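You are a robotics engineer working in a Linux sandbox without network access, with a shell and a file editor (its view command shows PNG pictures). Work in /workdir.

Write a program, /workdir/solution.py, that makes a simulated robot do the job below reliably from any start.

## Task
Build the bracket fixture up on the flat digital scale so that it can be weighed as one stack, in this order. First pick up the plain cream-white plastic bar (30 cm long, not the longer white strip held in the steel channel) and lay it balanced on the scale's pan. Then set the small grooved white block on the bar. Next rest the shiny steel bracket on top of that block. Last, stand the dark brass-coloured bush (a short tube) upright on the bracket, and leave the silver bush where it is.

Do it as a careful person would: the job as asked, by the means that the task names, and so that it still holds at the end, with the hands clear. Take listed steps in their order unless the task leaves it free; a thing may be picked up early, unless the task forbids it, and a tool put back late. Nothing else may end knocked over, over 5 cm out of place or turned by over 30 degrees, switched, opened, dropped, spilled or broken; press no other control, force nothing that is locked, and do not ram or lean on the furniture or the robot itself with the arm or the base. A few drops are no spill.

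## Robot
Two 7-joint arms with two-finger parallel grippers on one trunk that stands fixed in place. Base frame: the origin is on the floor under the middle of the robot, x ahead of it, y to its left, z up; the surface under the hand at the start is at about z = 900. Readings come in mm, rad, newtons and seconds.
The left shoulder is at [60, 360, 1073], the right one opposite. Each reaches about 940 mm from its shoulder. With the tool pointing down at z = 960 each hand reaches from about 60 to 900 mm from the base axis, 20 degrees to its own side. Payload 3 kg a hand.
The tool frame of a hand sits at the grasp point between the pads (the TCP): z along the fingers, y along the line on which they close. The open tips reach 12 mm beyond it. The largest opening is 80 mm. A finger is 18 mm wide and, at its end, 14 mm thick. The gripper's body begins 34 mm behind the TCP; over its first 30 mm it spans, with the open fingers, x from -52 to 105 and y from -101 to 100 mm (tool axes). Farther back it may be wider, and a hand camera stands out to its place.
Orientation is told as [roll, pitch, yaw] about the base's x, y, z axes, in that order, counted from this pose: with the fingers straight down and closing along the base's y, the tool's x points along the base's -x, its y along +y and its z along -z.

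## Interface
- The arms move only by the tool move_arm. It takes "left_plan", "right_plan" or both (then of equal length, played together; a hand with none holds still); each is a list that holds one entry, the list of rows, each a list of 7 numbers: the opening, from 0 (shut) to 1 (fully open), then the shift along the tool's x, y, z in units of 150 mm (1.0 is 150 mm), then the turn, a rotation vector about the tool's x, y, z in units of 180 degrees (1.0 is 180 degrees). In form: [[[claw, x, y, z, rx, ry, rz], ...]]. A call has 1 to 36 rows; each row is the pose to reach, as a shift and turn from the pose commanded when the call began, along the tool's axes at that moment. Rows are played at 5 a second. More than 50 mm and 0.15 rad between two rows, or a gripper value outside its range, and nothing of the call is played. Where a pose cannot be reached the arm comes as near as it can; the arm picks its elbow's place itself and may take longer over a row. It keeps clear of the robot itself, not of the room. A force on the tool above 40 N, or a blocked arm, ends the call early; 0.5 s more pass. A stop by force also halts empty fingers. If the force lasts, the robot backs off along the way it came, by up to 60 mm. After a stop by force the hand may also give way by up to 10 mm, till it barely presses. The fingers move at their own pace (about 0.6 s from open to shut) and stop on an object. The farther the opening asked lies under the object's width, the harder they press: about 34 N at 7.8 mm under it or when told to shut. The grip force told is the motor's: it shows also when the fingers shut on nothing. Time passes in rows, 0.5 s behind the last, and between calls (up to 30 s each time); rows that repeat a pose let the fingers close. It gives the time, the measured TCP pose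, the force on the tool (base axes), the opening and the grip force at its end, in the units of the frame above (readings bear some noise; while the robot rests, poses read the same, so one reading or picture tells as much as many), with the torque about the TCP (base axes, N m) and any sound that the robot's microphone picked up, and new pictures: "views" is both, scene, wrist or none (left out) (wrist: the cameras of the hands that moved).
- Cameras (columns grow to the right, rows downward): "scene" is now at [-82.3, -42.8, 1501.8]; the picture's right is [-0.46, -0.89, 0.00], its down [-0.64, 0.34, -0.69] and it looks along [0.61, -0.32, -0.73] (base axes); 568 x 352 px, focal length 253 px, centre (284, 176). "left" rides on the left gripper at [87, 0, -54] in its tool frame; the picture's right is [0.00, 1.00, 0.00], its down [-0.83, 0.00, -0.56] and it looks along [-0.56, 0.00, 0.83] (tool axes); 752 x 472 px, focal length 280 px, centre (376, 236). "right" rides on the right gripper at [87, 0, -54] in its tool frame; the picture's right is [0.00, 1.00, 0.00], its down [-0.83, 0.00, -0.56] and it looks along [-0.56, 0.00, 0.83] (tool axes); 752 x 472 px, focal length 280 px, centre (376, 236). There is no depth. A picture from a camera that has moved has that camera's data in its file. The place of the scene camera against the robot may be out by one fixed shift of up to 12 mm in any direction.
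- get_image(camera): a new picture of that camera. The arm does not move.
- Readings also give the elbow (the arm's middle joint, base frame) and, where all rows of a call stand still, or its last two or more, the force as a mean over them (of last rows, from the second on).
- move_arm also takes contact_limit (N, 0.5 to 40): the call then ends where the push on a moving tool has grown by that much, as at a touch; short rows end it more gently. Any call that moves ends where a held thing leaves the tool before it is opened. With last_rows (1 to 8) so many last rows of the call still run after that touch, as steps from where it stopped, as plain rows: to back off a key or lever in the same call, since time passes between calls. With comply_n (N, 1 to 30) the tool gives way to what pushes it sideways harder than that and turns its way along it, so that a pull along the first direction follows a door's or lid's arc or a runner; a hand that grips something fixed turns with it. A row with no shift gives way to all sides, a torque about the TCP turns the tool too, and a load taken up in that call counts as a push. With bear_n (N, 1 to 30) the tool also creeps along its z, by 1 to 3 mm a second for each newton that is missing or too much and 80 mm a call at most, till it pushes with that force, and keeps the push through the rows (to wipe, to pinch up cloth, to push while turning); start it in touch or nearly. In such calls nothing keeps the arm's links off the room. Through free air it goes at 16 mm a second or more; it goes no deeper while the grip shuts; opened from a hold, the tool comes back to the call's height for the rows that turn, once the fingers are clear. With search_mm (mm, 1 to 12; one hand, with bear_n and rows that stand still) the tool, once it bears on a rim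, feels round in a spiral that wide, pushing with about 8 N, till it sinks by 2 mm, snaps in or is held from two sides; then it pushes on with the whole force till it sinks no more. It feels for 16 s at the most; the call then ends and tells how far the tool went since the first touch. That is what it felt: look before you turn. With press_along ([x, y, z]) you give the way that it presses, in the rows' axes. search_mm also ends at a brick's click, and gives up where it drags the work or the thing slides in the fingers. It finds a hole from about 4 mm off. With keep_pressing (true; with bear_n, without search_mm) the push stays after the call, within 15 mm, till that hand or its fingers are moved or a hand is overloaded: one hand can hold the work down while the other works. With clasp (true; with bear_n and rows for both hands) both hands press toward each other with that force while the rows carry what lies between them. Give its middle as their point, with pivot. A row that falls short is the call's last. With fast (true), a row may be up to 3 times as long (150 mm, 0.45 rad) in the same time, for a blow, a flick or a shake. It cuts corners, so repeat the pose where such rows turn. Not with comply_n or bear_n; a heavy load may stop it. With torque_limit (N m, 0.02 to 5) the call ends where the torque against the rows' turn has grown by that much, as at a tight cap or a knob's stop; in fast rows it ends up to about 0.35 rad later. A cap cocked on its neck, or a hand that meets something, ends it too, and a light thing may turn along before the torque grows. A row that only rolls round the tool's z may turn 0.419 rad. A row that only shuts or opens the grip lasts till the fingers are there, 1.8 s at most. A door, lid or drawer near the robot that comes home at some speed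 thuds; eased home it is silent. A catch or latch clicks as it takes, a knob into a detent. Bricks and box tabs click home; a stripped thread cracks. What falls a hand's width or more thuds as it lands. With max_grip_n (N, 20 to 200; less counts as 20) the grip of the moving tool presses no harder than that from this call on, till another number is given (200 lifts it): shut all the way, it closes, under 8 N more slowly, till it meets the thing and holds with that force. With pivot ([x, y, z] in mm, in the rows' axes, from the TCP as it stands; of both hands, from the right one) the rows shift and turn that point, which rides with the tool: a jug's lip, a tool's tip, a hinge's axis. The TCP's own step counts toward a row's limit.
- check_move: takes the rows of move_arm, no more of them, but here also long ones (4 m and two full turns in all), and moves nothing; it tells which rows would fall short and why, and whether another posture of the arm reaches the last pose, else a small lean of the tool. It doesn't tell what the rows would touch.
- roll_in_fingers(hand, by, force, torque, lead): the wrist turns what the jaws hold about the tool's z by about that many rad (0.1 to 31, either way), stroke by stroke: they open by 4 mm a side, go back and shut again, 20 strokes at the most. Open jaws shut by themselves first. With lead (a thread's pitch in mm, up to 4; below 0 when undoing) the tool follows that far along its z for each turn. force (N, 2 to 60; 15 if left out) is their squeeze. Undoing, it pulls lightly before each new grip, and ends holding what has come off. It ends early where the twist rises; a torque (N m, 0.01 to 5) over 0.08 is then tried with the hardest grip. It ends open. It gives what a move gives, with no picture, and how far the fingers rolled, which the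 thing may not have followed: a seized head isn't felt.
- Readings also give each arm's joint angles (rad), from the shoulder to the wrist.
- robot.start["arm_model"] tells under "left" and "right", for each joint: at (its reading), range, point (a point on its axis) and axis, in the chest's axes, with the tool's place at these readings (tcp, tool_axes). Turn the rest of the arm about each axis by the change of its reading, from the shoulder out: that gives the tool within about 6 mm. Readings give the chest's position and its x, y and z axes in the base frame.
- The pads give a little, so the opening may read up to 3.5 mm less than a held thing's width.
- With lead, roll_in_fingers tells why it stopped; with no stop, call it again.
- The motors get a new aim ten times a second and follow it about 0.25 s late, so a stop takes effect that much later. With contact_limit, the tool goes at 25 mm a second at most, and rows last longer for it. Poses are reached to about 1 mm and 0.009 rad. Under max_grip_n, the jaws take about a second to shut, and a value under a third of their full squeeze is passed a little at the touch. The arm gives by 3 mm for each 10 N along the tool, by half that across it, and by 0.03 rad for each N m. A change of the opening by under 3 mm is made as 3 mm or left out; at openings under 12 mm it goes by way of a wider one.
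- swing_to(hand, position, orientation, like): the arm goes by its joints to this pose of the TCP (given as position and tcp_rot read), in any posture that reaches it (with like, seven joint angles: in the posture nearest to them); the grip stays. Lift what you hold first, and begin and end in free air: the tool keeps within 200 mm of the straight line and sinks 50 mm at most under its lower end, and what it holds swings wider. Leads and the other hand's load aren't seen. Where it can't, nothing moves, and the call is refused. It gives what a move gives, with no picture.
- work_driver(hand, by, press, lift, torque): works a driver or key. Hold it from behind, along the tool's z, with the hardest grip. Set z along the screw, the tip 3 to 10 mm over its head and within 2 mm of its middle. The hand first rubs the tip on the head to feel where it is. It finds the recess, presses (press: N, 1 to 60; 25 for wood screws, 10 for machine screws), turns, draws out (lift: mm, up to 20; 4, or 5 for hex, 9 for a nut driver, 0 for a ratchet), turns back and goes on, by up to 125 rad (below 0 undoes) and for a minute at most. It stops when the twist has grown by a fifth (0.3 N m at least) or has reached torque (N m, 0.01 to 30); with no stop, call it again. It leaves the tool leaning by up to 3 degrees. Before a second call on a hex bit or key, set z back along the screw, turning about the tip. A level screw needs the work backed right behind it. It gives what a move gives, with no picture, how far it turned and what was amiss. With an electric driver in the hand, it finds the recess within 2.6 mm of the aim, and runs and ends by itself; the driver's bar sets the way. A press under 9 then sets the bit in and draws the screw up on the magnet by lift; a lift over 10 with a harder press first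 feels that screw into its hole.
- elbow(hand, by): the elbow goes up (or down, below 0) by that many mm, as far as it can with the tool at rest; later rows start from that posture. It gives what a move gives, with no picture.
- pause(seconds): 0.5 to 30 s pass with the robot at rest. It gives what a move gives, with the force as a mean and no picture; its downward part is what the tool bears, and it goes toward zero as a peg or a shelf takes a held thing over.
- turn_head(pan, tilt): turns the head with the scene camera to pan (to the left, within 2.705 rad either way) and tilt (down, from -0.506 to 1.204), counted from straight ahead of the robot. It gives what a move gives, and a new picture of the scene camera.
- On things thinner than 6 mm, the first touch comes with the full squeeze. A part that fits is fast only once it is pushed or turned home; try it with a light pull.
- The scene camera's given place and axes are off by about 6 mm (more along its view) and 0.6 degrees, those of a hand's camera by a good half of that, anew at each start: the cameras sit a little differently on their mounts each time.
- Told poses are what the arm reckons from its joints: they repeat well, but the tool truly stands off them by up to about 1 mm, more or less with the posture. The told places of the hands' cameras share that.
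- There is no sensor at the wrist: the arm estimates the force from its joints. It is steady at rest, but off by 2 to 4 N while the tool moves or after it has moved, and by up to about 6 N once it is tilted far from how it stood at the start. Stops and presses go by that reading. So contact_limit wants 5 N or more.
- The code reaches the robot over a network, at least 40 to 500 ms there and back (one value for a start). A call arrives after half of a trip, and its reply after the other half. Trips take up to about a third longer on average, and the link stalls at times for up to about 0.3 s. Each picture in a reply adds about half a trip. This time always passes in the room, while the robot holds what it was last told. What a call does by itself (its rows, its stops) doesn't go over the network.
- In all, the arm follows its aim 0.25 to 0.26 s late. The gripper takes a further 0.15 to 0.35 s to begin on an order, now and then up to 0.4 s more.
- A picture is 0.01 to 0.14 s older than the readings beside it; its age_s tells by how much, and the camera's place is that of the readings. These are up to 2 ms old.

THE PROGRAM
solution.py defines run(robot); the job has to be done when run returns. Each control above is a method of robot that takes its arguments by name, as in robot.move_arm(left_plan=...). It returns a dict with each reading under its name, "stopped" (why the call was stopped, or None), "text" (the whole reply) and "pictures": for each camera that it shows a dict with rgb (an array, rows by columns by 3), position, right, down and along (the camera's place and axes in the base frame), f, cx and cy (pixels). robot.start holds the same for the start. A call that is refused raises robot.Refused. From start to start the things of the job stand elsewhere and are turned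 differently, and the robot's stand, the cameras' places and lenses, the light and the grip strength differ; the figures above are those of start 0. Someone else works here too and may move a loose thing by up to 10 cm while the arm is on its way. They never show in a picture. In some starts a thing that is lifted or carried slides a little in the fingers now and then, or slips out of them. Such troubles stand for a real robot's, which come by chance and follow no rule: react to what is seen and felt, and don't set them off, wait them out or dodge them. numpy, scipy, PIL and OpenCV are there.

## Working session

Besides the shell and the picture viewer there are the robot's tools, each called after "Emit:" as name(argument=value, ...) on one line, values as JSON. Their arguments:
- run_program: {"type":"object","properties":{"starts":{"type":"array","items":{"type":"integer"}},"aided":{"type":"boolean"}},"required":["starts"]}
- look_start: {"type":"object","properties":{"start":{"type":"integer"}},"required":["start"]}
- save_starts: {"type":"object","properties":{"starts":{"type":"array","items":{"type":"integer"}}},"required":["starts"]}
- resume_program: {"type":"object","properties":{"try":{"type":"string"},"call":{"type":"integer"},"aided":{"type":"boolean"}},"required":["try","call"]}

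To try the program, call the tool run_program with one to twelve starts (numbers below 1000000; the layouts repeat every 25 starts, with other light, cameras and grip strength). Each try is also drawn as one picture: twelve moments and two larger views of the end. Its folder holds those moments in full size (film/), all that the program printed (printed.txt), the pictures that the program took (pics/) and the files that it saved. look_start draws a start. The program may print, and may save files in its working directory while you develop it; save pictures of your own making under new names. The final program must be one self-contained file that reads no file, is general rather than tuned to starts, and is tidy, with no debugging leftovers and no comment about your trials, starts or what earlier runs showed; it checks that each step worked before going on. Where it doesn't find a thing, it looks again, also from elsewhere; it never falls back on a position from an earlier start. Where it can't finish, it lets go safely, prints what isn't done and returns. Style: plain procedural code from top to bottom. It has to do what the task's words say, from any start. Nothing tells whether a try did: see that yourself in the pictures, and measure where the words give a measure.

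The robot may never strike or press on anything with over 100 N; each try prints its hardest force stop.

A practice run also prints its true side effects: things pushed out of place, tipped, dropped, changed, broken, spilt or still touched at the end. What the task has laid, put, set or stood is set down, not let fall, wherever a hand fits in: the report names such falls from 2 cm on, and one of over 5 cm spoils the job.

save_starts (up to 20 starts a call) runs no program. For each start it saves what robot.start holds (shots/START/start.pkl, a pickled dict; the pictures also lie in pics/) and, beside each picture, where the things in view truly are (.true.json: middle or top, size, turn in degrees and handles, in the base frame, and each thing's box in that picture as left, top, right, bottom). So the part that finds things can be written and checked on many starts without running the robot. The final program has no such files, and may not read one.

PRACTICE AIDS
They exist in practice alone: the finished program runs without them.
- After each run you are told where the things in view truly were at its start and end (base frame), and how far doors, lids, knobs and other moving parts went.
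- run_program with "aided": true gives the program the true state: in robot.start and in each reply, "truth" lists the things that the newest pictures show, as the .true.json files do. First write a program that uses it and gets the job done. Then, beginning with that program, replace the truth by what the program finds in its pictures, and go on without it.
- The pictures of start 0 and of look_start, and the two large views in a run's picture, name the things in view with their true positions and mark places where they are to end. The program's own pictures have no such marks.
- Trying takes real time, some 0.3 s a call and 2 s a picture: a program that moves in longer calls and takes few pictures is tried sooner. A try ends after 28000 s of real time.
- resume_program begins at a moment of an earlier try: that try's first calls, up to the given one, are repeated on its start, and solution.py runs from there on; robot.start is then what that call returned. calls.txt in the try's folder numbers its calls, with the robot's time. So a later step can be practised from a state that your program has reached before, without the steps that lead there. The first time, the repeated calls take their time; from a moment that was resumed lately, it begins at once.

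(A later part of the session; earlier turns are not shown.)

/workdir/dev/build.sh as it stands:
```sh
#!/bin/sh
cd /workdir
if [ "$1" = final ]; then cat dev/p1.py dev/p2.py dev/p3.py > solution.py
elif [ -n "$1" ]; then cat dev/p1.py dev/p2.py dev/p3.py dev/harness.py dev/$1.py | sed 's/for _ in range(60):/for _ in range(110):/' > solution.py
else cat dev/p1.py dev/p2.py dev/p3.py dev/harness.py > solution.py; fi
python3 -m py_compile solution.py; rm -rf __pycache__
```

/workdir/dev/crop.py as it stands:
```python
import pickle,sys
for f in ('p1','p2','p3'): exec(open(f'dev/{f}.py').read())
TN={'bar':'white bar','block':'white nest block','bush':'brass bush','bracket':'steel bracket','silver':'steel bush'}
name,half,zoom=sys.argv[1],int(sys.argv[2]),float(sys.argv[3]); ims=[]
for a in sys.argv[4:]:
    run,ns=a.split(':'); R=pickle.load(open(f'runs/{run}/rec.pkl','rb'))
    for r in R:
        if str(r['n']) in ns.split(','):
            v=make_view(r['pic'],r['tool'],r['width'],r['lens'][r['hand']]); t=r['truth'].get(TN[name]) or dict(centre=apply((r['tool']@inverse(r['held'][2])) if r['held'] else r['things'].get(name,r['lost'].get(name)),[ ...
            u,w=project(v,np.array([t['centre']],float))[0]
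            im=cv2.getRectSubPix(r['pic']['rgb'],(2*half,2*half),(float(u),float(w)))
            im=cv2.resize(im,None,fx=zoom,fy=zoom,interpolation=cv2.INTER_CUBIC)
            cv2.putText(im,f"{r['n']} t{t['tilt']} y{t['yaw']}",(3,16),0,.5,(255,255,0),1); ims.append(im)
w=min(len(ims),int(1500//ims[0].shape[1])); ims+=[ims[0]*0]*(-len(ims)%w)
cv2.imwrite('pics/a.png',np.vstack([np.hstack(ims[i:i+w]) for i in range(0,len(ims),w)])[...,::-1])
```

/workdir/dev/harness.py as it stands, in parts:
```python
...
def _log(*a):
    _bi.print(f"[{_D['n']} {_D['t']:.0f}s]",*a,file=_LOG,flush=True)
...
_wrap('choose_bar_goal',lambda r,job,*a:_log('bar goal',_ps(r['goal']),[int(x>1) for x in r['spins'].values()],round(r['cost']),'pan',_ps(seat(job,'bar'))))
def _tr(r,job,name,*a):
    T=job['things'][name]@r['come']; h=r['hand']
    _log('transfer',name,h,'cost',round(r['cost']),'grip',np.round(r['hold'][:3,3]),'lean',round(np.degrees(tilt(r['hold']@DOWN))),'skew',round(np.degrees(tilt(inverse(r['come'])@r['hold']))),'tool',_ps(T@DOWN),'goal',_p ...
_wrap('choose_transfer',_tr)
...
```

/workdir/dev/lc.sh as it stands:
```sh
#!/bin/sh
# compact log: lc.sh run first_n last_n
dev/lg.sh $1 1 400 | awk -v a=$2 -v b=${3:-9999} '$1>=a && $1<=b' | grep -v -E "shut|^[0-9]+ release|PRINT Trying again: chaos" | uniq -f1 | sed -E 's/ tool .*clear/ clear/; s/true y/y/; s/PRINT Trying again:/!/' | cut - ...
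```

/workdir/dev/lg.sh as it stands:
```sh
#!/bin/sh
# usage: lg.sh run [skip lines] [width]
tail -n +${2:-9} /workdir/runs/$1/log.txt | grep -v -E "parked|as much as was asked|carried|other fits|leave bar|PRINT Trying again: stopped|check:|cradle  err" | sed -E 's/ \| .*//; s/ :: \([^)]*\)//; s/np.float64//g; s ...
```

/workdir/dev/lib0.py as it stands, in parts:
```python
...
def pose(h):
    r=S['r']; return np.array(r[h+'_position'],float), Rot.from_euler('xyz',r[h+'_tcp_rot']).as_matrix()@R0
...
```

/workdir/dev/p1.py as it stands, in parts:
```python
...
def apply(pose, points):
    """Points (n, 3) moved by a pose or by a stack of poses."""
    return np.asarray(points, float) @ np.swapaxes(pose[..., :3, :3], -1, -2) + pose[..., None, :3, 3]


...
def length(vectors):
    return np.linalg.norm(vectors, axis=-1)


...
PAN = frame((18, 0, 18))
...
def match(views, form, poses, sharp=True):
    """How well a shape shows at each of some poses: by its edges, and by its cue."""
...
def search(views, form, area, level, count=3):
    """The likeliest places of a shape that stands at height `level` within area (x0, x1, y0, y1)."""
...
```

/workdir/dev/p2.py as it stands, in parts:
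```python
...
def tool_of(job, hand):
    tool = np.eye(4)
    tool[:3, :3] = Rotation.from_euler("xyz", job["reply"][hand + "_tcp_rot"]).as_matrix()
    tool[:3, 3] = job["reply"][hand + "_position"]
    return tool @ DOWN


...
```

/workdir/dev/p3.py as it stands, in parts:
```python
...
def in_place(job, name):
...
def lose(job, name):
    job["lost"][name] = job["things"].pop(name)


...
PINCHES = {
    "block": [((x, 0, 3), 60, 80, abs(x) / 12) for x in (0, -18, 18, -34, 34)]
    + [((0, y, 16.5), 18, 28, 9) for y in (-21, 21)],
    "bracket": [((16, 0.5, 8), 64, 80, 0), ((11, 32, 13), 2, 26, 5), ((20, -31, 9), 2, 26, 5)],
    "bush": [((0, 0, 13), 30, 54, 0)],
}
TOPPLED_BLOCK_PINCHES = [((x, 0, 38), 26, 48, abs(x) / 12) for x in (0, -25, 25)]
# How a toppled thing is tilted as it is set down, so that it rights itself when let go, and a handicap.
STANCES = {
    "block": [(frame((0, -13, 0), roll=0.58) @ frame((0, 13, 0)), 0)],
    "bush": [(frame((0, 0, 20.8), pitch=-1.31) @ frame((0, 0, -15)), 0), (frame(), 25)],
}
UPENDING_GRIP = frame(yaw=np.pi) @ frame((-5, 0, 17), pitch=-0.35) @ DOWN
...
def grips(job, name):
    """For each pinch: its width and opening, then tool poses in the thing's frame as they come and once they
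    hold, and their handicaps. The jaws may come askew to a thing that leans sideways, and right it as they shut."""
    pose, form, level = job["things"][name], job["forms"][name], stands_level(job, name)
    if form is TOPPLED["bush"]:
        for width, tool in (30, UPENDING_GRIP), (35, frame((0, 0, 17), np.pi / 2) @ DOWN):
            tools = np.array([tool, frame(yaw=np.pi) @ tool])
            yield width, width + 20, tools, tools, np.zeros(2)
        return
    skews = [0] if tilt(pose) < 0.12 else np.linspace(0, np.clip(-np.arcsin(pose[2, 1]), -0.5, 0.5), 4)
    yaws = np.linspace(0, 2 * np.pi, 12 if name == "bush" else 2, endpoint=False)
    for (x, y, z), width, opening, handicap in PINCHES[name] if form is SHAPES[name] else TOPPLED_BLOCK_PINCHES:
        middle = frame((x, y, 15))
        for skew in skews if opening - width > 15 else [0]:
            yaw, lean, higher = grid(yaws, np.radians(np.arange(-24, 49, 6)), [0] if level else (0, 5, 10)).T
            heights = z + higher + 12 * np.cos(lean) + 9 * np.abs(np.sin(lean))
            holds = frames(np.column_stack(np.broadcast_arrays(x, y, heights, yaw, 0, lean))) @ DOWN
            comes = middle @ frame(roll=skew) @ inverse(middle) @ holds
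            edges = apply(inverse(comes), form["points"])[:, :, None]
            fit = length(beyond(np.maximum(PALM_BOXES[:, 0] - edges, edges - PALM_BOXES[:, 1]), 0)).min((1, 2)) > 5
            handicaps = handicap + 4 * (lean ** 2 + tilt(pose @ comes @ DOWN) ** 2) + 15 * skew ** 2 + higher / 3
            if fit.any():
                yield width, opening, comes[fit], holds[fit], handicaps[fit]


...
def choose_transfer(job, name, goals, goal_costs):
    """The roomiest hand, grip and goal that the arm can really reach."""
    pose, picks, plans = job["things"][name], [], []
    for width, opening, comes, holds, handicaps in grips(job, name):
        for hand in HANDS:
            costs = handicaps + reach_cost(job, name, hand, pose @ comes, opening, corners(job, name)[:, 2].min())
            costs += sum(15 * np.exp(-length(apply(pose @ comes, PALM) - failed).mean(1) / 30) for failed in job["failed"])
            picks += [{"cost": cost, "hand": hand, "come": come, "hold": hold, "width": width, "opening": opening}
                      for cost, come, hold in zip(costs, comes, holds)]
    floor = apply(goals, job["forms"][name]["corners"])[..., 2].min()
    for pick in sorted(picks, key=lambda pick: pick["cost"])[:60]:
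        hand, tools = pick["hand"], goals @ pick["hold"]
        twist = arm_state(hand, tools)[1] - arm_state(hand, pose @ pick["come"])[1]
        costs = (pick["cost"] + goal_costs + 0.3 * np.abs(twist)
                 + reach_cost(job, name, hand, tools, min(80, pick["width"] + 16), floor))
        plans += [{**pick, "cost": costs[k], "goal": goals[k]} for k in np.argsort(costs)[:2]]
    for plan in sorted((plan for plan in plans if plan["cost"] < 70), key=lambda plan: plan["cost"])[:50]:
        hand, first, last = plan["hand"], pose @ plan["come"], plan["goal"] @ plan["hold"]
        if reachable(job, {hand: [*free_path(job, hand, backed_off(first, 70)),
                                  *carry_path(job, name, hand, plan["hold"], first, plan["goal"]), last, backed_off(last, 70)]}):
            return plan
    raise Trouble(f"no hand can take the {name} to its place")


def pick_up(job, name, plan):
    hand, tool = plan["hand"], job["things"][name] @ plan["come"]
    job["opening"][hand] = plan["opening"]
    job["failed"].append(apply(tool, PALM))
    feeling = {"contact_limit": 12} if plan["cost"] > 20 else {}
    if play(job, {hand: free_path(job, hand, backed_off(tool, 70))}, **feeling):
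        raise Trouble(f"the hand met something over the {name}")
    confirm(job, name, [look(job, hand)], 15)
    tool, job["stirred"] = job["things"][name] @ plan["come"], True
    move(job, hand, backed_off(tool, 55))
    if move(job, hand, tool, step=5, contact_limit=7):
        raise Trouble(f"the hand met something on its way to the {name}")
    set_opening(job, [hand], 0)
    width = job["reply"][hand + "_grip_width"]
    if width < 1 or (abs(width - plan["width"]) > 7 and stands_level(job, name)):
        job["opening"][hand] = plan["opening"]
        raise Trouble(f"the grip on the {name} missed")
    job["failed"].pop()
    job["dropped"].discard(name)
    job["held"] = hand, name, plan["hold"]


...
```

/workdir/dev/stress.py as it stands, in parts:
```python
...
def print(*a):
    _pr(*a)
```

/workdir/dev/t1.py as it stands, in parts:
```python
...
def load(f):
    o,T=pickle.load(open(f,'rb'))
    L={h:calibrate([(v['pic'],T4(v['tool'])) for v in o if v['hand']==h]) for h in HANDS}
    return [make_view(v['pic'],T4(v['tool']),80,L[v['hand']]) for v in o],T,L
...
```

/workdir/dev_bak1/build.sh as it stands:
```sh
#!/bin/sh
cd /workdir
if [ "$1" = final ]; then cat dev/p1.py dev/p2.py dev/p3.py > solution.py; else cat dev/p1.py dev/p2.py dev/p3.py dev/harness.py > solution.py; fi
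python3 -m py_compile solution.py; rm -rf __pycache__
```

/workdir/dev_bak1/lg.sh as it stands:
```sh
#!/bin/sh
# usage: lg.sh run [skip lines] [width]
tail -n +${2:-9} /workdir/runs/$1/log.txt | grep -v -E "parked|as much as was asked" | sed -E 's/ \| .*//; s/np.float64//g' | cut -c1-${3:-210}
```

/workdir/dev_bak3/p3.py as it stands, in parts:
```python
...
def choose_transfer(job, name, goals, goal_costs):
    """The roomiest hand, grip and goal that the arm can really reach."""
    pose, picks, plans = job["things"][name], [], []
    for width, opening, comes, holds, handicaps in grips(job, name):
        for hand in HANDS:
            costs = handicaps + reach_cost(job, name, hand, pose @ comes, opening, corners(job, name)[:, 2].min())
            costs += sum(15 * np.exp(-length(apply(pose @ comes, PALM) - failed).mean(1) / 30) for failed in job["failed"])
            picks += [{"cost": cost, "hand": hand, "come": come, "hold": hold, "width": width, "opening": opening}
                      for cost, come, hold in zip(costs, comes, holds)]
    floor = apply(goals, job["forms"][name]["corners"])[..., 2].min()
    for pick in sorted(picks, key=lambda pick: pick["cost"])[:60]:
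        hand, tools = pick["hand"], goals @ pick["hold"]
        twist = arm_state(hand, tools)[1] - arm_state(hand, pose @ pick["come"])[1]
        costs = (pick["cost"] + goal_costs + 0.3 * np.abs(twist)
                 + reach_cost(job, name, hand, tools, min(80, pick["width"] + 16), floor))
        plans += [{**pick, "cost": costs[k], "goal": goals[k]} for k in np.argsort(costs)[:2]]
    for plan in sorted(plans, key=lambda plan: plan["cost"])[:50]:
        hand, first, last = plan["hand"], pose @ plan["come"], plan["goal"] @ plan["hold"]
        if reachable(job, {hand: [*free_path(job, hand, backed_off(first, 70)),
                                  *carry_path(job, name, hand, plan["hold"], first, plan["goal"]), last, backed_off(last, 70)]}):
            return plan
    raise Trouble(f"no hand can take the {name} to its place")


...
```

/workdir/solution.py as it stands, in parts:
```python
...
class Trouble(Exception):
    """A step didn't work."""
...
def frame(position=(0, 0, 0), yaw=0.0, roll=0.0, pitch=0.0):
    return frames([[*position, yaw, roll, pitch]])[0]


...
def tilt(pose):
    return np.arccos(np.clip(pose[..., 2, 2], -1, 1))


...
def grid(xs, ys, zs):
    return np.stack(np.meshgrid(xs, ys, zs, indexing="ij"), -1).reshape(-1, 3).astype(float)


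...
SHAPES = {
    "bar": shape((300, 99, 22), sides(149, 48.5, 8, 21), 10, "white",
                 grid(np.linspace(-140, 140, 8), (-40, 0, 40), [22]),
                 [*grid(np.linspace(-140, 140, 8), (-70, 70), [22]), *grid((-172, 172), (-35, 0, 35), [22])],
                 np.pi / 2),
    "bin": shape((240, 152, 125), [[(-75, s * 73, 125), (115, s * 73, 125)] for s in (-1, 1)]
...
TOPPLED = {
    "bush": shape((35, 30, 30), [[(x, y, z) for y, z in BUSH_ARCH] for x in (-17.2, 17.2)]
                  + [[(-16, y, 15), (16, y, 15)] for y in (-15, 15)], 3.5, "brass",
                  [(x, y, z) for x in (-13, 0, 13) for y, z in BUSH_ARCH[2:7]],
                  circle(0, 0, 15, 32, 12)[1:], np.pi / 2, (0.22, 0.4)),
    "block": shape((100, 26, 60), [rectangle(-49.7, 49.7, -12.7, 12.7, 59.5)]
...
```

```bash
cd /workdir && cat > dev/t13.py <<'EOF'
import pickle,sys,re,glob
for f in ('p1','p2','p3'): exec(open(f'dev/{f}.py').read())
np.set_printoptions(suppress=True,precision=1,linewidth=200)
for run in sys.argv[1:]:
    R=pickle.load(open(f'runs/{run}/rec.pkl','rb')); J=pickle.load(open(f'runs/{run}/J.pkl','rb'))
    L=open(f'runs/{run}/log.txt').read().split('\n'); name=None
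    print('==',run)
    for l in L:
        m=re.match(r'\[(\d+) \d+s\] (.*)',l)
        if not m: continue
        n,t=int(m[1]),m[2]
        if t.startswith('transfer'): name,hand=t.split()[1:3]
        if name=='bush' and t.startswith('move:') and 'left the tool' in t:
            b=[r for r in R if r['n']<n][-1]; a=[r for r in R if r['n']>n]
            if len(a)<3: continue
            pos=np.array(re.search(r'one \(\[([-\d.]+), ?([-\d.]+), ?([-\d.]+)',t).groups(),float)
            j=[j for j in J if length(np.array(j[hand+'_position'])-pos)<0.01][0]
            T=tool_of({'reply':j},hand); last=a[0]['lost']['bush']; top=last[:3,0 if a[0]['forms']['bush'] else 2]
            c=apply(last,[[0,0,15 if a[0]['forms']['bush'] else 17.5]])[0]
            tr=a[2]['truth']['brass bush']; d=np.array(tr['centre'])-c
            ax=np.radians(tr['yaw']-90); ax=np.array([np.cos(ax),np.sin(ax)]) if tr['tilt']==90 else ''
            print(n,'t',b['truth']['brass bush']['tilt'],'fall',np.round(c),'top',top,'mv',np.round(pos-(last@a[0]['held'][2] if 0 else c)),'ty',T[:2,1],'tx',T[:2,0],'-> t',tr['tilt'],'d',np.round(d),'ax',ax)
EOF
python3 dev/t13.py 020_start{109,122,6,18,17,7} | sed -E 's/ +/ /g; s/\[ /[/g; s/\.([] ])/\1/g'
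```

```text
== 020_start109
126 t 0 fall [662 -203 946] top [0 -0 1] mv [-0 1 41] ty [0.9 0.5] tx [-0.5 0.9] -> t 0 d [-1 2 -29] ax 
179 t 0 fall [513 -22 1014] top [-0 0 1] mv [0 -0 32] ty [0.5 0.9] tx [-0.9 0.5] -> t 0 d [-1 -0 -28] ax 
207 t 0 fall [510 -23 1029] top [-0 0 1] mv [1 0 23] ty [-0.5 -0.9] tx [0.9 -0.5] -> t 0 d [0 -10 -43] ax 
317 t 0 fall [513 -21 1029] top [-0 0 1] mv [-3 16 24] ty [0.5 0.9] tx [-0.9 0.5] -> t 0 d [5 3 -43] ax 
398 t 0 fall [685 176 946] top [0 -0 1] mv [-22 -23 40] ty [0.2 1 ] tx [-1 0.2] -> t 0 d [4 6 -29] ax 
512 t 0 fall [527 -53 1045] top [0 0 1] mv [22 -36 8] ty [-0.6 -0.8] tx [0.8 -0.6] -> t 90 d [-233 5 -131] ax [-0.1 1 ]
587 t 180 fall [437 215 946] top [-0 0 1] mv [5 -15 28] ty [0.1 1 ] tx [-1 0.1] -> t 180 d [-18 55 -29] ax 
== 020_start122
151 t 0 fall [628 -10 963] top [0 0 1] mv [-22 19 13] ty [-1 -0.1] tx [0.1 -1 ] -> t 0 d [8 -11 -46] ax 
201 t 0 fall [496 111 1013] top [0 -0 1] mv [-0 0 32] ty [0.9 0.4] tx [-0.4 0.9] -> t 0 d [-0 2 -27] ax 
228 t 0 fall [496 111 1014] top [0 -0 1] mv [-0 -0 36] ty [0.9 0.5] tx [-0.5 0.9] -> t 0 d [-2 2 -28] ax 
314 t 0 fall [481 390 945] top [0 0 1] mv [-14 -25 7] ty [0.6 0.8] tx [-0.8 0.6] -> t 0 d [8 16 -28] ax 
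343 t 0 fall [433 307 946] top [0 0 1] mv [-22 -39 12] ty [0.7 0.7] tx [-0.7 0.7] -> t 0 d [3 5 -29] ax 
449 t 0 fall [627 436 946] top [-0 -0 1] mv [27 10 6] ty [0.6 0.8] tx [-0.8 0.6] -> t 0 d [-23 -6 -29] ax 
561 t 0 fall [614 335 946] top [-0 -0 1] mv [17 35 7] ty [0.6 0.8] tx [-0.8 0.6] -> t 0 d [5 13 -29] ax 
== 020_start6
125 t 0 fall [497 5 1045] top [0 0 1] mv [14 28 8] ty [1 -0.2] tx [0.2 1 ] -> t 90 d [14 64 -131] ax [-0.6 -0.8]
186 t 180 fall [562 108 945] top [0 0 1] mv [-13 -22 18] ty [1 -0.2] tx [0.2 1 ] -> t 180 d [6 11 -28] ax 
278 t 180 fall [729 -172 945] top [-0 0 1] mv [-20 34 8] ty [-0.6 0.8] tx [-0.8 -0.6] -> t 180 d [7 -9 -28] ax 
556 t 180 fall [553 64 982] top [0 0 1] mv [13 17 -9] ty [1 -0.1] tx [0.1 1 ] -> t 180 d [-0 0 -65] ax 
== 020_start18
151 t 0 fall [503 -55 1007] top [-0 0 1] mv [-15 -1 27] ty [-0.8 0.6] tx [-0.6 -0.8] -> t 90 d [-22 36 -93] ax [-0.6 0.8]
179 t 90 fall [481 -19 986] top [-0.6 0.8 -0 ] mv [-9 19 -4] ty [0.8 0.6] tx [-0.6 0.8] -> t 180 d [-24 25 -69] ax 
265 t 180 fall [508 -21 982] top [-0 -0 1] mv [-5 -21 37] ty [1 -0.1] tx [0.1 1 ] -> t 90 d [32 -26 -68] ax [-0.8 0.6]
== 020_start17
96 t 0 fall [774 153 946] top [0 -0 1] mv [-42 -7 11] ty [0.9 0.4] tx [-0.4 0.9] -> t 0 d [-1 -1 -29] ax 
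241 t 0 fall [667 -119 945] top [0 -0 1] mv [-23 19 8] ty [-0.6 0.8] tx [-0.8 -0.6] -> t 90 d [-5 11 -31] ax [-0.6 0.8]
421 t 0 fall [660 261 946] top [-0 0 1] mv [-35 -2 7] ty [1 -0.1] tx [0.1 1 ] -> t 0 d [15 2 -29] ax 
452 t 0 fall [674 263 945] top [0 0 1] mv [-36 -3 7] ty [1 -0] tx [0 1] -> t 0 d [-0 1 -28] ax 
626 t 0 fall [429 89 1045] top [-0 0 1] mv [10 28 7] ty [0.9 -0.4] tx [0.4 0.9] -> t 0 d [11 3 -59] ax 
== 020_start7
212 t 0 fall [580 100 970] top [-0 0 1] mv [-9 -13 31] ty [0.5 -0.9] tx [0.9 0.5] -> t 90 d [14 -31 -56] ax [0.4 -0.9]
304 t 0 fall [450 122 996] top [-0 -0 1] mv [10 18 -3] ty [-0.5 0.9] tx [-0.9 -0.5] -> t 0 d [-3 -3 -79] ax 
333 t 0 fall [449 121 946] top [-0 -0 1] mv [-0 -0 52] ty [0.9 -0.5] tx [0.5 0.9] -> t 0 d [-1 -3 -29] ax 
362 t 0 fall [449 120 945] top [-0 0 1] mv [2 -3 61] ty [0.9 -0.5] tx [0.5 0.9] -> t 0 d [0 -1 -28] ax 
472 t 0 fall [419 81 1031] top [-0 0 1] mv [10 11 -12] ty [-0.4 0.9] tx [-0.9 -0.4] -> t 180 d [51 21 -114] ax 
```

```bash
cd /workdir && grep -E "^\[(2[789][0-9]|3[0-4][0-9]) " runs/020_start18/log.txt | grep -E "transfer|move:|find bush" | sed -E 's/([0-9])\.[0-9]/\1/g' | cut -c1-230; python3 dev/crop.py bush 150 1.6 020_start18:$(python3 -c "
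import pickle
R=pickle.load(open('runs/020_start18/rec.pkl','rb')); print(','.join(str(r['n']) for r in R if 270<=r['n']<=277 or r['n'] in range(288,297) or r['n'] in range(312,318)))")
```

```text
[276 573s] find bush True (539,-46,900 y-35 t0) err [-0  0  1. ] true y-125 t90 z[894, 935] :: (689,-64,900 y-0 t0) 00/00 | L(539,-46,900 y-35 t0) 00/01 | (533,-46,900 y-0 t0) 00/08
[291 597s] transfer bush left cost 58 grip [ 0.  0. 17.] lean 0 skew 0 tool (539,-46,917 y-125 t0) goal (580,120,900 y-30 t0) s 543 clear -9
[294 630s] find bush True (540,-46,900 y-33 t0) err [0 0 1. ] true y-125 t90 z[894, 935] :: L(540,-46,900 y-33 t0) 08/06
[296 634s] move: stopped in row 11 (left hand): the force on the tool changed by as much as was asked; the commanded pose now lies on the row's lin ([540, -46, 930], [0, 0, 0], 55)
[313 659s] transfer bush right cost 61 grip [-5.  0. 17.] lean 20 skew 0 tool (536,-43,917 y-33 t20) goal (580,120,900 y-30 t0) s 462 clear -11
[315 688s] find bush True (539,-46,900 y-34 t0) err [-0  0  1. ] true y-125 t90 z[894, 935] :: L(539,-46,900 y-34 t0) 01/03
[317 692s] move: stopped in row 11 (right hand): the force on the tool changed by as much as was asked; the commanded pose now lies on the row's li ([530, -40, 932], [1, -0, 1], 49)
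[334 718s] transfer bush right cost 69 grip [ 0.  0. 17.] lean 0 skew 0 tool (539,-46,917 y56 t0) goal (580,120,900 y-30 t0) s 487 clear -16
[336 746s] find bush True (537,-48,900 y-36 t0) err [-2 -1  1. ] true y-125 t90 z[894, 935] :: L(537,-48,900 y-36 t0) 04/04
[338 749s] move: stopped in row 8 (right hand): the force on the tool changed by as much as was asked; the commanded pose now lies on the row's lin ([538, -48, 942], [0, 0, 0], 54)
```

View /workdir/pics/a.png

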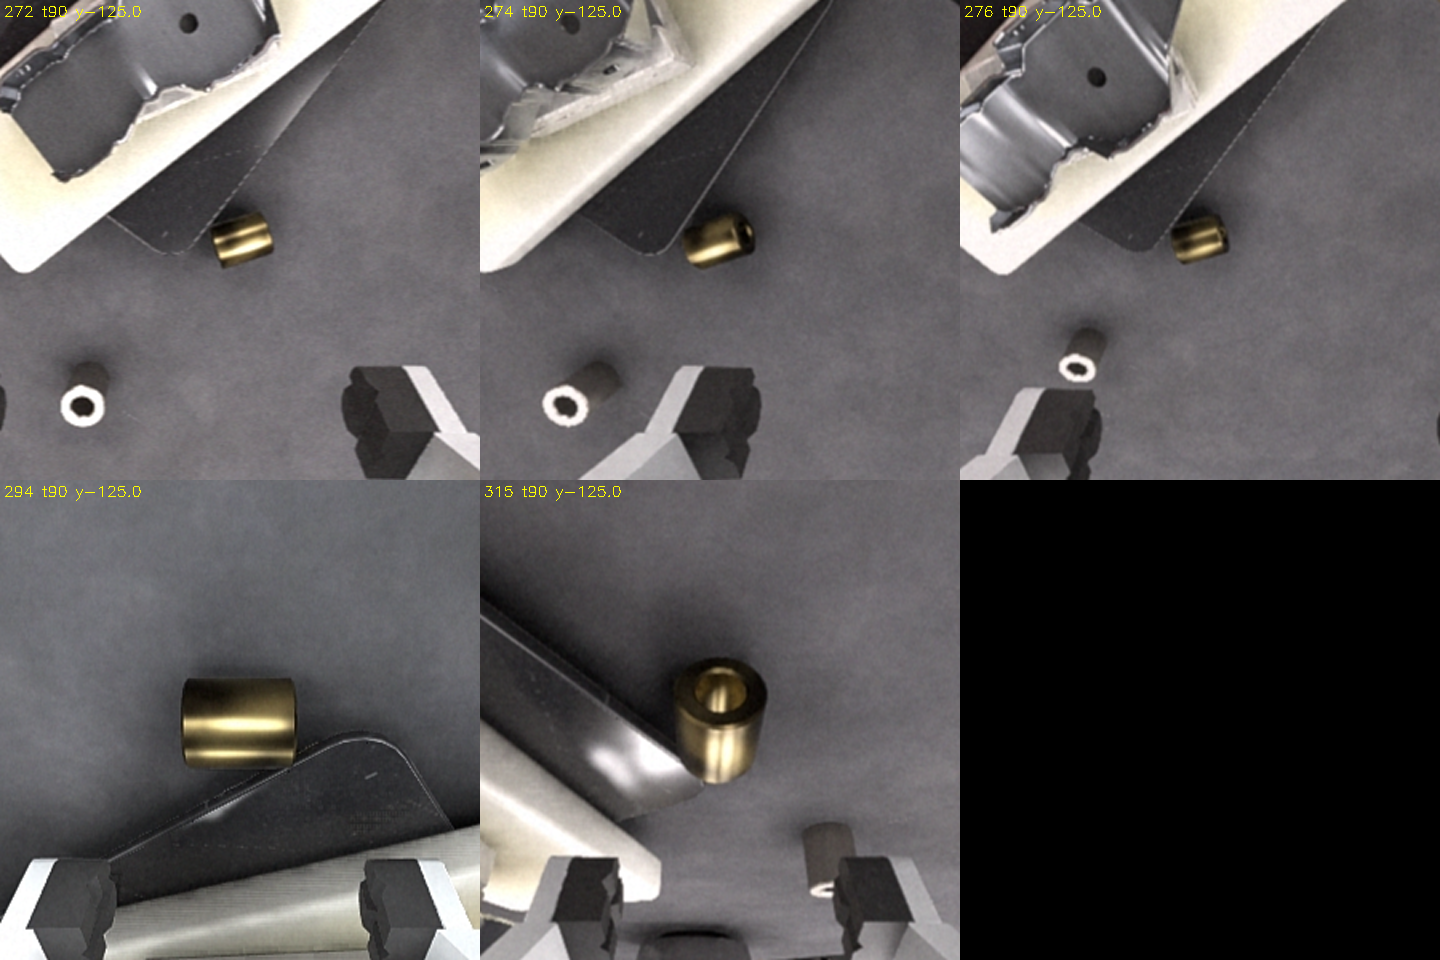

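```bash
cd /workdir && cat > dev/ed.py <<'EOF'
class F:
    def __init__(s,p): s.p=p; s.s=open(p).read()
    def rep(s,old,new,cnt=1):
        assert s.s.count(old)==cnt,(old,s.s.count(old)); s.s=s.s.replace(old,new)
    def between(s,a,b,new):
        i=s.s.index(a); j=s.s.index(b,i); s.s=s.s[:i]+new+s.s[j:]
    def save(s): open(s.p,'w').write(s.s)
EOF
PYTHONDONTWRITEBYTECODE=1 PYTHONPATH=dev python3 - <<'EOF'
from ed import F
f=F('dev/p3.py')
f.between('''    "bush": [((0, 0, 13), 30, 54, 0)],''','''# How a toppled''','''    "bush": [((0, 0, 13), 30, 54, 0), ((0, 0, 22), 30, 54, 7)],
}
TOPPLED_PINCHES = {
    "block": [((x, 0, 38), 26, 48, abs(x) / 12) for x in (0, -25, 25)],
    "bush": [((0, 0, 5), 35, 55, 13), ((0, 0, 21), 35, 55, 20)],
}
''')
f.rep('(frame(), 25)],','(frame(), 12)],')
f.between('''    pose, form, level = job''','''            heights = z + higher''','''    pose, form = job["things"][name], job["forms"][name]
    yaws = np.linspace(0, 2 * np.pi, 12 if name == "bush" else 2, endpoint=False)
    if form is TOPPLED["bush"]:
        tools = np.array([UPENDING_GRIP, frame(yaw=np.pi) @ UPENDING_GRIP])
        yield 30, 50, tools, tools, np.array([0.0, 13.0])
        yaws = (-np.pi / 2, np.pi / 2)
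    leaning = tilt(pose) > 0.12
    skews = np.linspace(0, np.clip(-np.arcsin(pose[2, 1]), -0.5, 0.5), 4) if leaning else [0]
    for (x, y, z), width, opening, handicap in (PINCHES if form is SHAPES[name] else TOPPLED_PINCHES)[name]:
        middle = frame((x, y, 15))
        for skew in skews if opening - width > 15 else [0]:
            yaw, lean, higher = grid(yaws, np.radians(np.arange(-24, 49, 6)), (0, 5, 10) if leaning else [0]).T
''')
f.rep('''    for plan in sorted((plan for plan in plans if plan["cost"] < 70), key=lambda plan: plan["cost"])[:50]:
''','''    for plan in sorted(plans, key=lambda plan: plan["cost"])[:50]:
''')
f.rep('''    raise Trouble(f"no hand can take the {name} to its place")
''','''    return {"cost": 1000}
''')
f.rep('''def pick_up(job, name, plan):
''','''def pick_up(job, name, plan):
    if plan["cost"] > 70:
        lose(job, name)
        raise Trouble(f"no hand can take the {name} to its place")
''')
f.save()
f=F('dev/harness.py')
f.rep('''def _tr(r,job,name,*a):
''','''def _tr(r,job,name,*a):
    if 'come' not in r: return _log('transfer none')
''')
f.save()
EOF
cat > dev/pre.py <<'EOF'
# after build.sh: pre.py RUN n  -> starts with the knowledge that the run had at its picture n (for resume_program)
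import pickle,sys,numpy as np
R=pickle.load(open(f'runs/{sys.argv[1]}/rec.pkl','rb')); r=[r for r in R if r['n']<=int(sys.argv[2])][-1]
def d(x): return '{'+','.join(f'{k!r}:np.array({np.round(v,4).tolist()})' for k,v in x.items())+'}'
open('solution.py','a').write(f'''
_sv=survey
def survey(job):
    first=not job['lens']
    if first:
        job['things'].update({d(r['things'])}); job['lost'].update({d(r['lost'])})
        job['forms'].update({{k:TOPPLED[k] for k in {[k for k,v in r['forms'].items() if v]}}})
    _sv(job)
''')
print(r['n'],list(r['things']),list(r['lost']))
EOF
dev/build.sh && python3 dev/pre.py 020_start18 272; sed -n '266,272p' runs/020_start18/calls.txt
```

```text
272 ['bar', 'bin', 'scale', 'silver bush', 'bracket', 'block'] ['bush']
266 556.3 s move_arm
267 557.9 s move_arm
268 560.1 s move_arm
269 564.5 s move_arm
270 565.7 s move_arm
271 569.5 s move_arm
272 569.6 s get_image
```

Emit:
resume_program(try="020_start18", call=272, aided=true)

```text
start 18: the program ran to its end; ended at 809 s after 106 calls; force stops 0; side effects: bush tipped; picture: runs/021_start18/film.png
truly, at the start (base frame, mm): white bar middle [460.0, -350.0, 1036.0], turned -90.0 degrees; parts scale pan top [488.0, -154.0, 918.0], turned -90.0 degrees; white nest block middle [762.0, 271.0, 913.0], turned -164.0 degrees; steel bracket middle [826.0, -136.0, 917.0], turned -128.0 degrees; brass bush middle [644.0, -60.0, 917.0], turned 162.0 degrees; parts bin middle [470.0, -350.0, 962.0], turned -90.0 degrees; parts scale tare button middle [384.0, -209.0, 919.0], slid to -0.0 (shut 0.0, open 2.0); parts scale middle [470.0, -154.0, 909.0], turned -90.0 degrees; steel bush middle [690.0, -64.0, 917.0], turned -90.0 degrees
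truly, at the end (base frame, mm): white bar middle [480.0, -154.0, 929.0], turned -15.0 degrees; parts scale pan top [488.0, -154.0, 918.0], turned -90.0 degrees; white nest block middle [479.0, -154.0, 953.0], turned 150.0 degrees; steel bracket middle [481.0, -155.0, 983.0], turned 163.0 degrees; brass bush middle [471.0, -151.0, 986.0], turned -68.0 degrees; parts bin middle [470.0, -350.0, 962.0], turned -90.0 degrees; parts scale tare button middle [384.0, -209.0, 919.0], slid to -0.0 (shut 0.0, open 2.0); blue reset button middle [695.0, -605.0, 977.0], slid to -0.0 (shut 0.0, open 4.0); green push button middle [695.0, -653.0, 977.0], slid to -0.0 (shut 0.0, open 4.0)
truly, parts that move: parts scale tare button slides from 0 (shut) to 2 (open) mm: -0 at the start, -0 to -0 on the way, -0 at the end; blue reset button slides from 0 (shut) to 4 (open) mm: -0 at the start, -0 to -0 on the way, -0 at the end; green push button slides from 0 (shut) to 4 (open) mm: -0 at the start, -0 to -0 on the way, -0 at the end; yellow weld button slides from 0 (shut) to 4 (open) mm: -0 at the start, -0 to -0 on the way, -0 at the end; white teach button slides from 0 (shut) to 4 (open) mm: -0 at the start, -0 to -0 on the way, -0 at the end; red main switch turns from 0 (shut) to 90 (open) degrees: 90 at the start, 90 to 90 on the way, 90 at the end; red emergency stop button slides from 0 (shut) to 8 (open) mm: 0 at the start, 0 to 0 on the way, 0 at the end
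The stack stands on the scale.
```

```bash
cd /workdir && dev/lc.sh 021_start18 0 | grep -E "bush|!|move" | cut -c1-150
```

```text
14 find bush True (539,-47,900 y-35 t0) err [-1. -0 1. ] y-125 t90 z[894, 935] 0.66/0.00
16 transfer bush left cost 38 grip [ 0. 0. 34.] lean 6 skew 0 clear 7
19 find bush True (540,-46,900 y-33 t0) err [0 0 1. ] y-125 t90 z[894, 935] :: L(540,-46,900 y-33 t0) 0.36/0.77
24 hold bush w 34 change (0,-2,-2 y-1 t7) nominal err [0 0 0] y-121 t90 z[923, 963] fit err [ 0 0 -2. ] :: L(578,118,926 y-31 t6) 0.48/
38 find bush True (579,120,900 y-29 t0) err [-0 -0 1. ] y-120 t90 z[894, 935] :: L(579,120,900 y-29 t0) 0.40/0.86
51 transfer bush right cost 1 grip [ 5. -0. 17.] lean 20 skew 0 clear 95
54 find bush True (579,119,900 y-31 t0) err [-0 -1 1. ] y-120 t90 z[894, 935] :: L(579,119,900 y-31 t0) 0.47/0.67
59 hold bush w 29 change (0,-0,-0 y-1 t6) nominal err [-1 0 0] y-54 t165 z[927, 971] fit err [-0 0 -1] :: L(595,120,945 y-2 t81) 0.26/0
74 find bush True (574,119,900 y-0 t0) err [ 0 -0 0] y-51 t180 z[900, 935] 0.55/0.80
84 transfer bush left cost 0 grip [ 0. 0. 25.] lean 0 skew 0 clear 155
86 find bush True (574,119,900 y-0 t0) err [ 0 -1. 0] y-51 t180 z[900, 935] 0.46/0.75
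92 hold bush w 28 change (-0,-1,0 y-1 t2) nominal err [-0. -0 -0] y-69 t180 z[996, 1031] fit err [-0 -1. 0] 0.31/0.63
105 find bush True (471,-150,968 y-17 t0) err [ 0 0 -0] y-68 t180 z[969, 1004] 0.51/0.77
```

```bash
cd /workdir && cat > dev/bartest.py <<'EOF'

# ==== BARTEST (dev only)
_BT={'trouble':1,'off':1,'undo':1}
_cf=confirm
def confirm(job,name,views,tolerance=np.inf):
    if name=='scale' and _BT['trouble']:
        _BT['trouble']=0; raise Trouble('test: back to the bin')
    return _cf(job,name,views,tolerance)
_lb=lay_bar
def lay_bar(job):
    global PAN
    off=not _BT['trouble'] and _BT['off']; keep=PAN
    if off: PAN=PAN@frame((0,42,0))
    try: _lb(job)
    finally: PAN=keep
    if off and job['things'].get('bar',frame())[2,3]<920: _BT['off']=0
_rv=review
def review(job):
    _rv(job)
    if in_place(job,'bracket') and _BT['undo']:
        _BT['undo']=0; job['dropped'].add('block'); _log('PRINT test: block off')
EOF
dev/build.sh bartest
```

```text
(no output)
```

Emit:
run_program(starts=[3,11,14,16], aided=true)

```text
start 3: the program ran to its end; ended at 707 s after 309 calls; force stops 0; side effects: none; picture: runs/022_start3/film.png
truly, at the start (base frame, mm): white bar middle [460.0, -250.0, 1036.0], turned -90.0 degrees; parts scale pan top [488.0, 221.0, 918.0], turned -90.0 degrees; white nest block middle [776.0, 359.0, 913.0], turned 87.0 degrees; steel bracket middle [628.0, -59.0, 917.0], turned 83.0 degrees; brass bush middle [753.0, 455.0, 917.0], turned 61.0 degrees; parts bin middle [470.0, -250.0, 962.0], turned -90.0 degrees; parts scale middle [470.0, 221.0, 909.0], turned -90.0 degrees; parts scale tare button middle [384.0, 166.0, 919.0], slid to -0.0 (shut 0.0, open 2.0); steel bush middle [690.0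, 311.0, 917.0], turned -90.0 degrees; blue reset button middle [695.0, -505.0, 977.0], slid to -0.0 (shut 0.0, open 4.0)
truly, at the end (base frame, mm): white bar middle [487.0, 219.0, 929.0], turned -98.0 degrees; parts scale pan top [488.0, 221.0, 918.0], turned -90.0 degrees; white nest block middle [488.0, 221.0, 953.0], turned 82.0 degrees; steel bracket middle [485.0, 221.0, 983.0], turned 95.0 degrees; brass bush middle [486.0, 231.0, 986.0], turned 39.0 degrees; parts bin middle [470.0, -250.0, 962.0], turned -90.0 degrees; blue reset button middle [695.0, -505.0, 977.0], slid to -0.0 (shut 0.0, open 4.0); green push button middle [695.0, -553.0, 977.0], slid to -0.0 (shut 0.0, open 4.0); yellow weld button middle [695.0, -601.0, 977.0], slid to -0.0 (shut 0.0, open 4.0); parts scale middle [470.0, 221.0, 909.0], turned -90.0 degrees; white teach button middle [695.0, -649.0, 977.0], slid to -0.0 (shut 0.0, open 4.0)
truly, parts that move: parts scale tare button slides from 0 (shut) to 2 (open) mm: -0 at the start, -0 to -0 on the way, -0 at the end; blue reset button slides from 0 (shut) to 4 (open) mm: -0 at the start, -0 to -0 on the way, -0 at the end; green push button slides from 0 (shut) to 4 (open) mm: -0 at the start, -0 to -0 on the way, -0 at the end; yellow weld button slides from 0 (shut) to 4 (open) mm: -0 at the start, -0 to -0 on the way, -0 at the end; white teach button slides from 0 (shut) to 4 (open) mm: -0 at the start, -0 to -0 on the way, -0 at the end; red main switch turns from 0 (shut) to 90 (open) degrees: 90 at the start, 90 to 90 on the way, 90 at the end; red emergency stop button slides from 0 (shut) to 8 (open) mm: 0 at the start, 0 to 0 on the way, 0 at the end; press ram slides from 0 (shut) to 62 (open) mm: -0 at the start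, -0 to -0 on the way, -0 at the end
The stack stands on the scale.

start 11: the program ran to its end; ended at 637 s after 276 calls; force stops 0; side effects: none; picture: runs/022_start11/film.png
truly, at the start (base frame, mm): white bar middle [410.0, -300.0, 1036.0], turned -90.0 degrees; parts scale pan top [438.0, -116.0, 918.0], turned -90.0 degrees; white nest block middle [699.0, 297.0, 913.0], turned 89.0 degrees; steel bracket middle [670.0, -385.0, 917.0], turned -46.0 degrees; brass bush middle [771.0, 39.0, 917.0], turned 135.0 degrees; parts bin middle [420.0, -300.0, 962.0], turned -90.0 degrees; parts scale middle [420.0, -116.0, 909.0], turned -90.0 degrees; steel bush middle [640.0, -26.0, 917.0], turned -90.0 degrees; blue reset button middle [645.0, -555.0, 977.0], slid to -0.0 (shut 0.0, open 4.0); green push button middle [645.0, -603.0, 977.0], slid to -0.0 (shut 0.0, open 4.0)
truly, at the end (base frame, mm): white bar middle [434.0, -116.0, 929.0], turned -15.0 degrees; white nest block middle [433.0, -114.0, 953.0], turned 46.0 degrees; steel bracket middle [433.0, -113.0, 983.0], turned 45.0 degrees; brass bush middle [440.0, -106.0, 986.0], turned 122.0 degrees; parts bin middle [420.0, -300.0, 962.0], turned -90.0 degrees; blue reset button middle [645.0, -555.0, 977.0], slid to -0.0 (shut 0.0, open 4.0); green push button middle [645.0, -603.0, 977.0], slid to -0.0 (shut 0.0, open 4.0); yellow weld button middle [645.0, -651.0, 977.0], slid to -0.0 (shut 0.0, open 4.0); sponge middle [600.0, 720.0, 916.0]; parts scale tare button middle [334.0, -171.0, 919.0], slid to -0.0 (shut 0.0, open 2.0)
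truly, parts that move: blue reset button slides from 0 (shut) to 4 (open) mm: -0 at the start, -0 to -0 on the way, -0 at the end; green push button slides from 0 (shut) to 4 (open) mm: -0 at the start, -0 to -0 on the way, -0 at the end; yellow weld button slides from 0 (shut) to 4 (open) mm: -0 at the start, -0 to -0 on the way, -0 at the end; white teach button slides from 0 (shut) to 4 (open) mm: -0 at the start, -0 to -0 on the way, -0 at the end; press ram slides from 0 (shut) to 62 (open) mm: -0 at the start, -0 to -0 on the way, -0 at the end; parts scale tare button slides from 0 (shut) to 2 (open) mm: -0 at the start, -0 to -0 on the way, -0 at the end; red main switch turns from 0 (shut) to 90 (open) degrees: 90 at the start, 90 to 90 on the way, 90 at the end; red emergency stop button slides from 0 (shut) to 8 (open) mm: 0 at the start, 0 to 0 on the way, 0 at the end
The stack stands on the scale.

start 14: the program ran to its end; ended at 745 s after 343 calls; force stops 0; side effects: none; picture: runs/022_start14/film.png
truly, at the start (base frame, mm): white bar middle [310.0, -50.0, 1036.0], turned -90.0 degrees; parts scale pan top [428.0, 280.0, 918.0], turned -90.0 degrees; white nest block middle [567.0, 442.0, 913.0], turned -3.0 degrees; steel bracket middle [863.0, 175.0, 917.0], turned 76.0 degrees; brass bush middle [520.0, 133.0, 917.0], turned -103.0 degrees; parts scale middle [410.0, 280.0, 909.0], turned -90.0 degrees; nut middle [758.0, -49.0, 918.0], turned -50.0 degrees; nut middle [758.0, -5.0, 918.0], turned -90.0 degrees; blue reset button middle [545.0, -305.0, 977.0], slid to -0.0 (shut 0.0, open 4.0); press ram middle [820.0, -320.0, 1120.0], slid to -0.0 (shut 0.0, open 62.0); nut middle [782.0, -27.0, 918.0],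 turned -70.0 degrees; steel parts dish middle [773.0, -25.0, 921.0], turned -90.0 degrees; parts scale tare button middle [324.0, 225.0, 919.0], slid to -0.0 (shut 0.0, open 2.0); steel bush middle [630.0, 370.0, 917.0], turned -90.0 degrees; green push button middle [545.0, -353.0, 977.0], slid to -0.0 (shut 0.0, open 4.0); parts bin middle [320.0, -50.0, 962.0], turned -90.0 degrees
truly, at the end (base frame, mm): white bar middle [435.0, 279.0, 929.0], turned -83.0 degrees; parts scale pan top [428.0, 280.0, 918.0], turned -90.0 degrees; white nest block middle [436.0, 277.0, 953.0], turned -82.0 degrees; steel bracket middle [435.0, 272.0, 983.0], turned 77.0 degrees; brass bush middle [437.0, 280.0, 986.0], turned -84.0 degrees; red main switch middle [540.0, -525.0, 981.0], turned to 90.0 degrees (shut 0.0, open 90.0); red air valve middle [534.0, -704.0, 1051.0], turned to 90.0 degrees (shut 0.0, open 90.0); white teach button middle [545.0, -449.0, 977.0], slid to -0.0 (shut 0.0, open 4.0); black second-hand button middle [465.0, -675.0, 957.0], slid to -0.0 (shut 0.0, open 4.0); yellow weld button middle [545.0, -401.0, 977.0], slid to -0.0 (shut 0.0, open 4.0); green push button middle [545.0, -353.0, 977.0], slid to -0.0 (shut 0.0, open 4.0); black pressure knob middle [534.0, -776.0, 1055.0], turned to 180.0 degrees (shut 0.0, open 240.0); red emergency stop button middle [628.0, -525.0, 998.0], slid to 0.0 (shut 0.0, open 8.0); blue reset button middle [545.0, -305.0, 977.0], slid to -0.0 (shut 0.0, open 4.0); parts scale middle [410.0, 280.0, 909.0], turned -90.0 degrees; parts scale tare button middle [324.0, 225.0, 919.0], slid to -0.0 (shut 0.0, open 2.0)
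truly, parts that move: blue reset button slides from 0 (shut) to 4 (open) mm: -0 at the start, -0 to -0 on the way, -0 at the end; press ram slides from 0 (shut) to 62 (open) mm: -0 at the start, -0 to -0 on the way, -0 at the end; parts scale tare button slides from 0 (shut) to 2 (open) mm: -0 at the start, -0 to -0 on the way, -0 at the end; green push button slides from 0 (shut) to 4 (open) mm: -0 at the start, -0 to -0 on the way, -0 at the end; red main switch turns from 0 (shut) to 90 (open) degrees: 90 at the start, 90 to 90 on the way, 90 at the end; white teach button slides from 0 (shut) to 4 (open) mm: -0 at the start, -0 to -0 on the way, -0 at the end; yellow weld button slides from 0 (shut) to 4 (open) mm: -0 at the start, -0 to -0 on the way, -0 at the end; red emergency stop button slides from 0 (shut) to 8 (open) mm: 0 at the start, 0 to 0 on the way, 0 at the end
The stack stands on the scale.

start 16: the program ran to its end; ended at 689 s after 300 calls; force stops 0; side effects: none; picture: runs/022_start16/film.png
truly, at the start (base frame, mm): white bar middle [460.0, -300.0, 1036.0], turned -90.0 degrees; parts scale pan top [488.0, -33.0, 918.0], turned -90.0 degrees; white nest block middle [660.0, 216.0, 913.0], turned 17.0 degrees; steel bracket middle [835.0, -77.0, 917.0], turned 144.0 degrees; brass bush middle [615.0, -27.0, 917.0], turned 148.0 degrees; parts bin middle [470.0, -300.0, 962.0], turned -90.0 degrees; blue reset button middle [695.0, -555.0, 977.0], slid to -0.0 (shut 0.0, open 4.0); steel bush middle [690.0, 57.0, 917.0], turned -90.0 degrees; green push button middle [695.0, -603.0, 977.0], slid to -0.0 (shut 0.0, open 4.0); parts scale middle [470.0, -33.0, 909.0], turned -90.0 degrees; yellow weld button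 middle [695.0, -651.0, 977.0], slid to -0.0 (shut 0.0, open 4.0)
truly, at the end (base frame, mm): white bar middle [482.0, -32.0, 929.0], turned -15.0 degrees; parts scale pan top [488.0, -33.0, 918.0], turned -90.0 degrees; white nest block middle [471.0, -33.0, 953.0], turned -14.0 degrees; steel bracket middle [473.0, -35.0, 983.0], turned 179.0 degrees; brass bush middle [464.0, -35.0, 986.0], turned 148.0 degrees; parts bin middle [470.0, -300.0, 962.0], turned -90.0 degrees; blue reset button middle [695.0, -555.0, 977.0], slid to -0.0 (shut 0.0, open 4.0); green push button middle [695.0, -603.0, 977.0], slid to -0.0 (shut 0.0, open 4.0); yellow weld button middle [695.0, -651.0, 977.0], slid to -0.0 (shut 0.0, open 4.0)
truly, parts that move: blue reset button slides from 0 (shut) to 4 (open) mm: -0 at the start, -0 to -0 on the way, -0 at the end; green push button slides from 0 (shut) to 4 (open) mm: -0 at the start, -0 to -0 on the way, -0 at the end; yellow weld button slides from 0 (shut) to 4 (open) mm: -0 at the start, -0 to -0 on the way, -0 at the end; parts scale tare button slides from 0 (shut) to 2 (open) mm: -0 at the start, -0 to -0 on the way, -0 at the end; white teach button slides from 0 (shut) to 4 (open) mm: -0 at the start, -0 to -0 on the way, -0 at the end; red main switch turns from 0 (shut) to 90 (open) degrees: 90 at the start, 90 to 90 on the way, 90 at the end; red emergency stop button slides from 0 (shut) to 8 (open) mm: 0 at the start, 0 to 0 on the way, 0 at the end
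The stack stands on the scale.
```

```bash
cd /workdir; python3 dev/ev.py 022_start{3,11,14,16} | cut -c1-120 | uniq; dev/lc.sh 022_start16 0 | grep -E "block|bar goal|leave" | cut -c1-150 | tail -32
```

```text
== 022_start3

29 ! test: back to the bin 
125 ! SLIP -> bracket(635,-39,900 y82 t0) t0 
171 ! test: block off 
233 ! SLIP -> bracket(677,23,900 y86 t0) t0 
309 ! The stack stands on the scale.
== 022_start11

29 ! test: back to the bin 
141 ! test: block off 
149 ! SLIP -> bracket(416,-37,931 y39 t21) t22 
276 ! The stack stands on the scale.
== 022_start14

37 ! SLIP -> bush(578,37,900 y-0 t0) t0 
64 ! test: back to the bin 
176 ! test: block off 
236 ! SLIP -> bracket(683,203,900 y83 t0) t0 
273 ! SLIP -> bracket(681,203,900 y82 t0) t0 
343 ! The stack stands on the scale.
== 022_start16

56 ! test: back to the bin 
125 ! the block isn't where it was 
189 ! test: block off 
237 slid block 10 -2 -0 
300 ! The stack stands on the scale.
16 find block True (658,216,900 y17 t0) err [-1 0 0. ] y17 t0 z[900, 926] 0.44/0.95
18 bar goal (471,-33,918 y150 t0) [0, 1] 20 pan (487,-33,918 y-1 t0)
21 bar goal (479,-33,918 y165 t0) [0, 0] 4 pan (487,-33,918 y-1 t0)
45 bar goal (479,-33,918 y165 t0) [0, 0] 4 pan (487,-33,918 y-1 t0)
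49 bar goal (479,-33,918 y165 t0) [0, 0] 4 pan (487,-33,918 y-1 t0)
79 bar goal (488,0,918 y158 t0) [0, 0] 6 pan (488,8,918 y-1 t0)
83 bar goal (488,0,918 y158 t0) [0, 0] 6 pan (488,8,918 y-1 t0)
97 bar goal (482,-32,918 y165 t0) [0, 0] 4 pan (490,-32,918 y0 t0)
102 bar goal (482,-32,918 y165 t0) [0, 0] 4 pan (490,-32,918 y0 t0)
123 transfer block left cost 0 grip [ 0. 0. 15.] lean 0 skew 0 clear 50
125 find block True (712,227,900 y18 t0) err [1 0 0. ] y17 t0 z[900, 926] 0.47/0.77
125 ! the block isn't where it was
136 find block True (712,228,900 y17 t0) err [1 1 0. ] y17 t0 z[900, 926] 0.44/0.90
141 transfer block left cost 0 grip [ 0. 0. 15.] lean 0 skew 0 clear 61
144 find block True (711,228,900 y17 t0) err [0 1 0. ] y17 t0 z[900, 926] 0.55/0.77
150 hold block w 60 change (0,1,-1 y0 t0) nominal err [-0 -0 0] y1 t1 z[968, 995] fit err [-0 1 -0] 0.26/0.37
164 find block True (482,-35,940 y1 t0) err [ 0 -0 0. ] y1 t0 z[940, 966] 0.48/0.31
189 PRINT test: block off
230 transfer block left cost 0 grip [ 0. 0. 15.] lean 0 skew 0 clear 87
232 find block True (492,-34,940 y1 t0) err [10. 0 0. ] y1 t0 z[940, 966] 0.26/0.62
237 hold block w 60 change (-0,0,-0 y-1 t3) nominal err [10 -2 -0] y-15 t1 z[967, 994] fit err [10 -1 -0] 0.31/0.30
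250 find block True (472,-32,940 y-14 t0) err [1 0 0. ] y-14 t0 z[940, 966] 0.44/0.26
```

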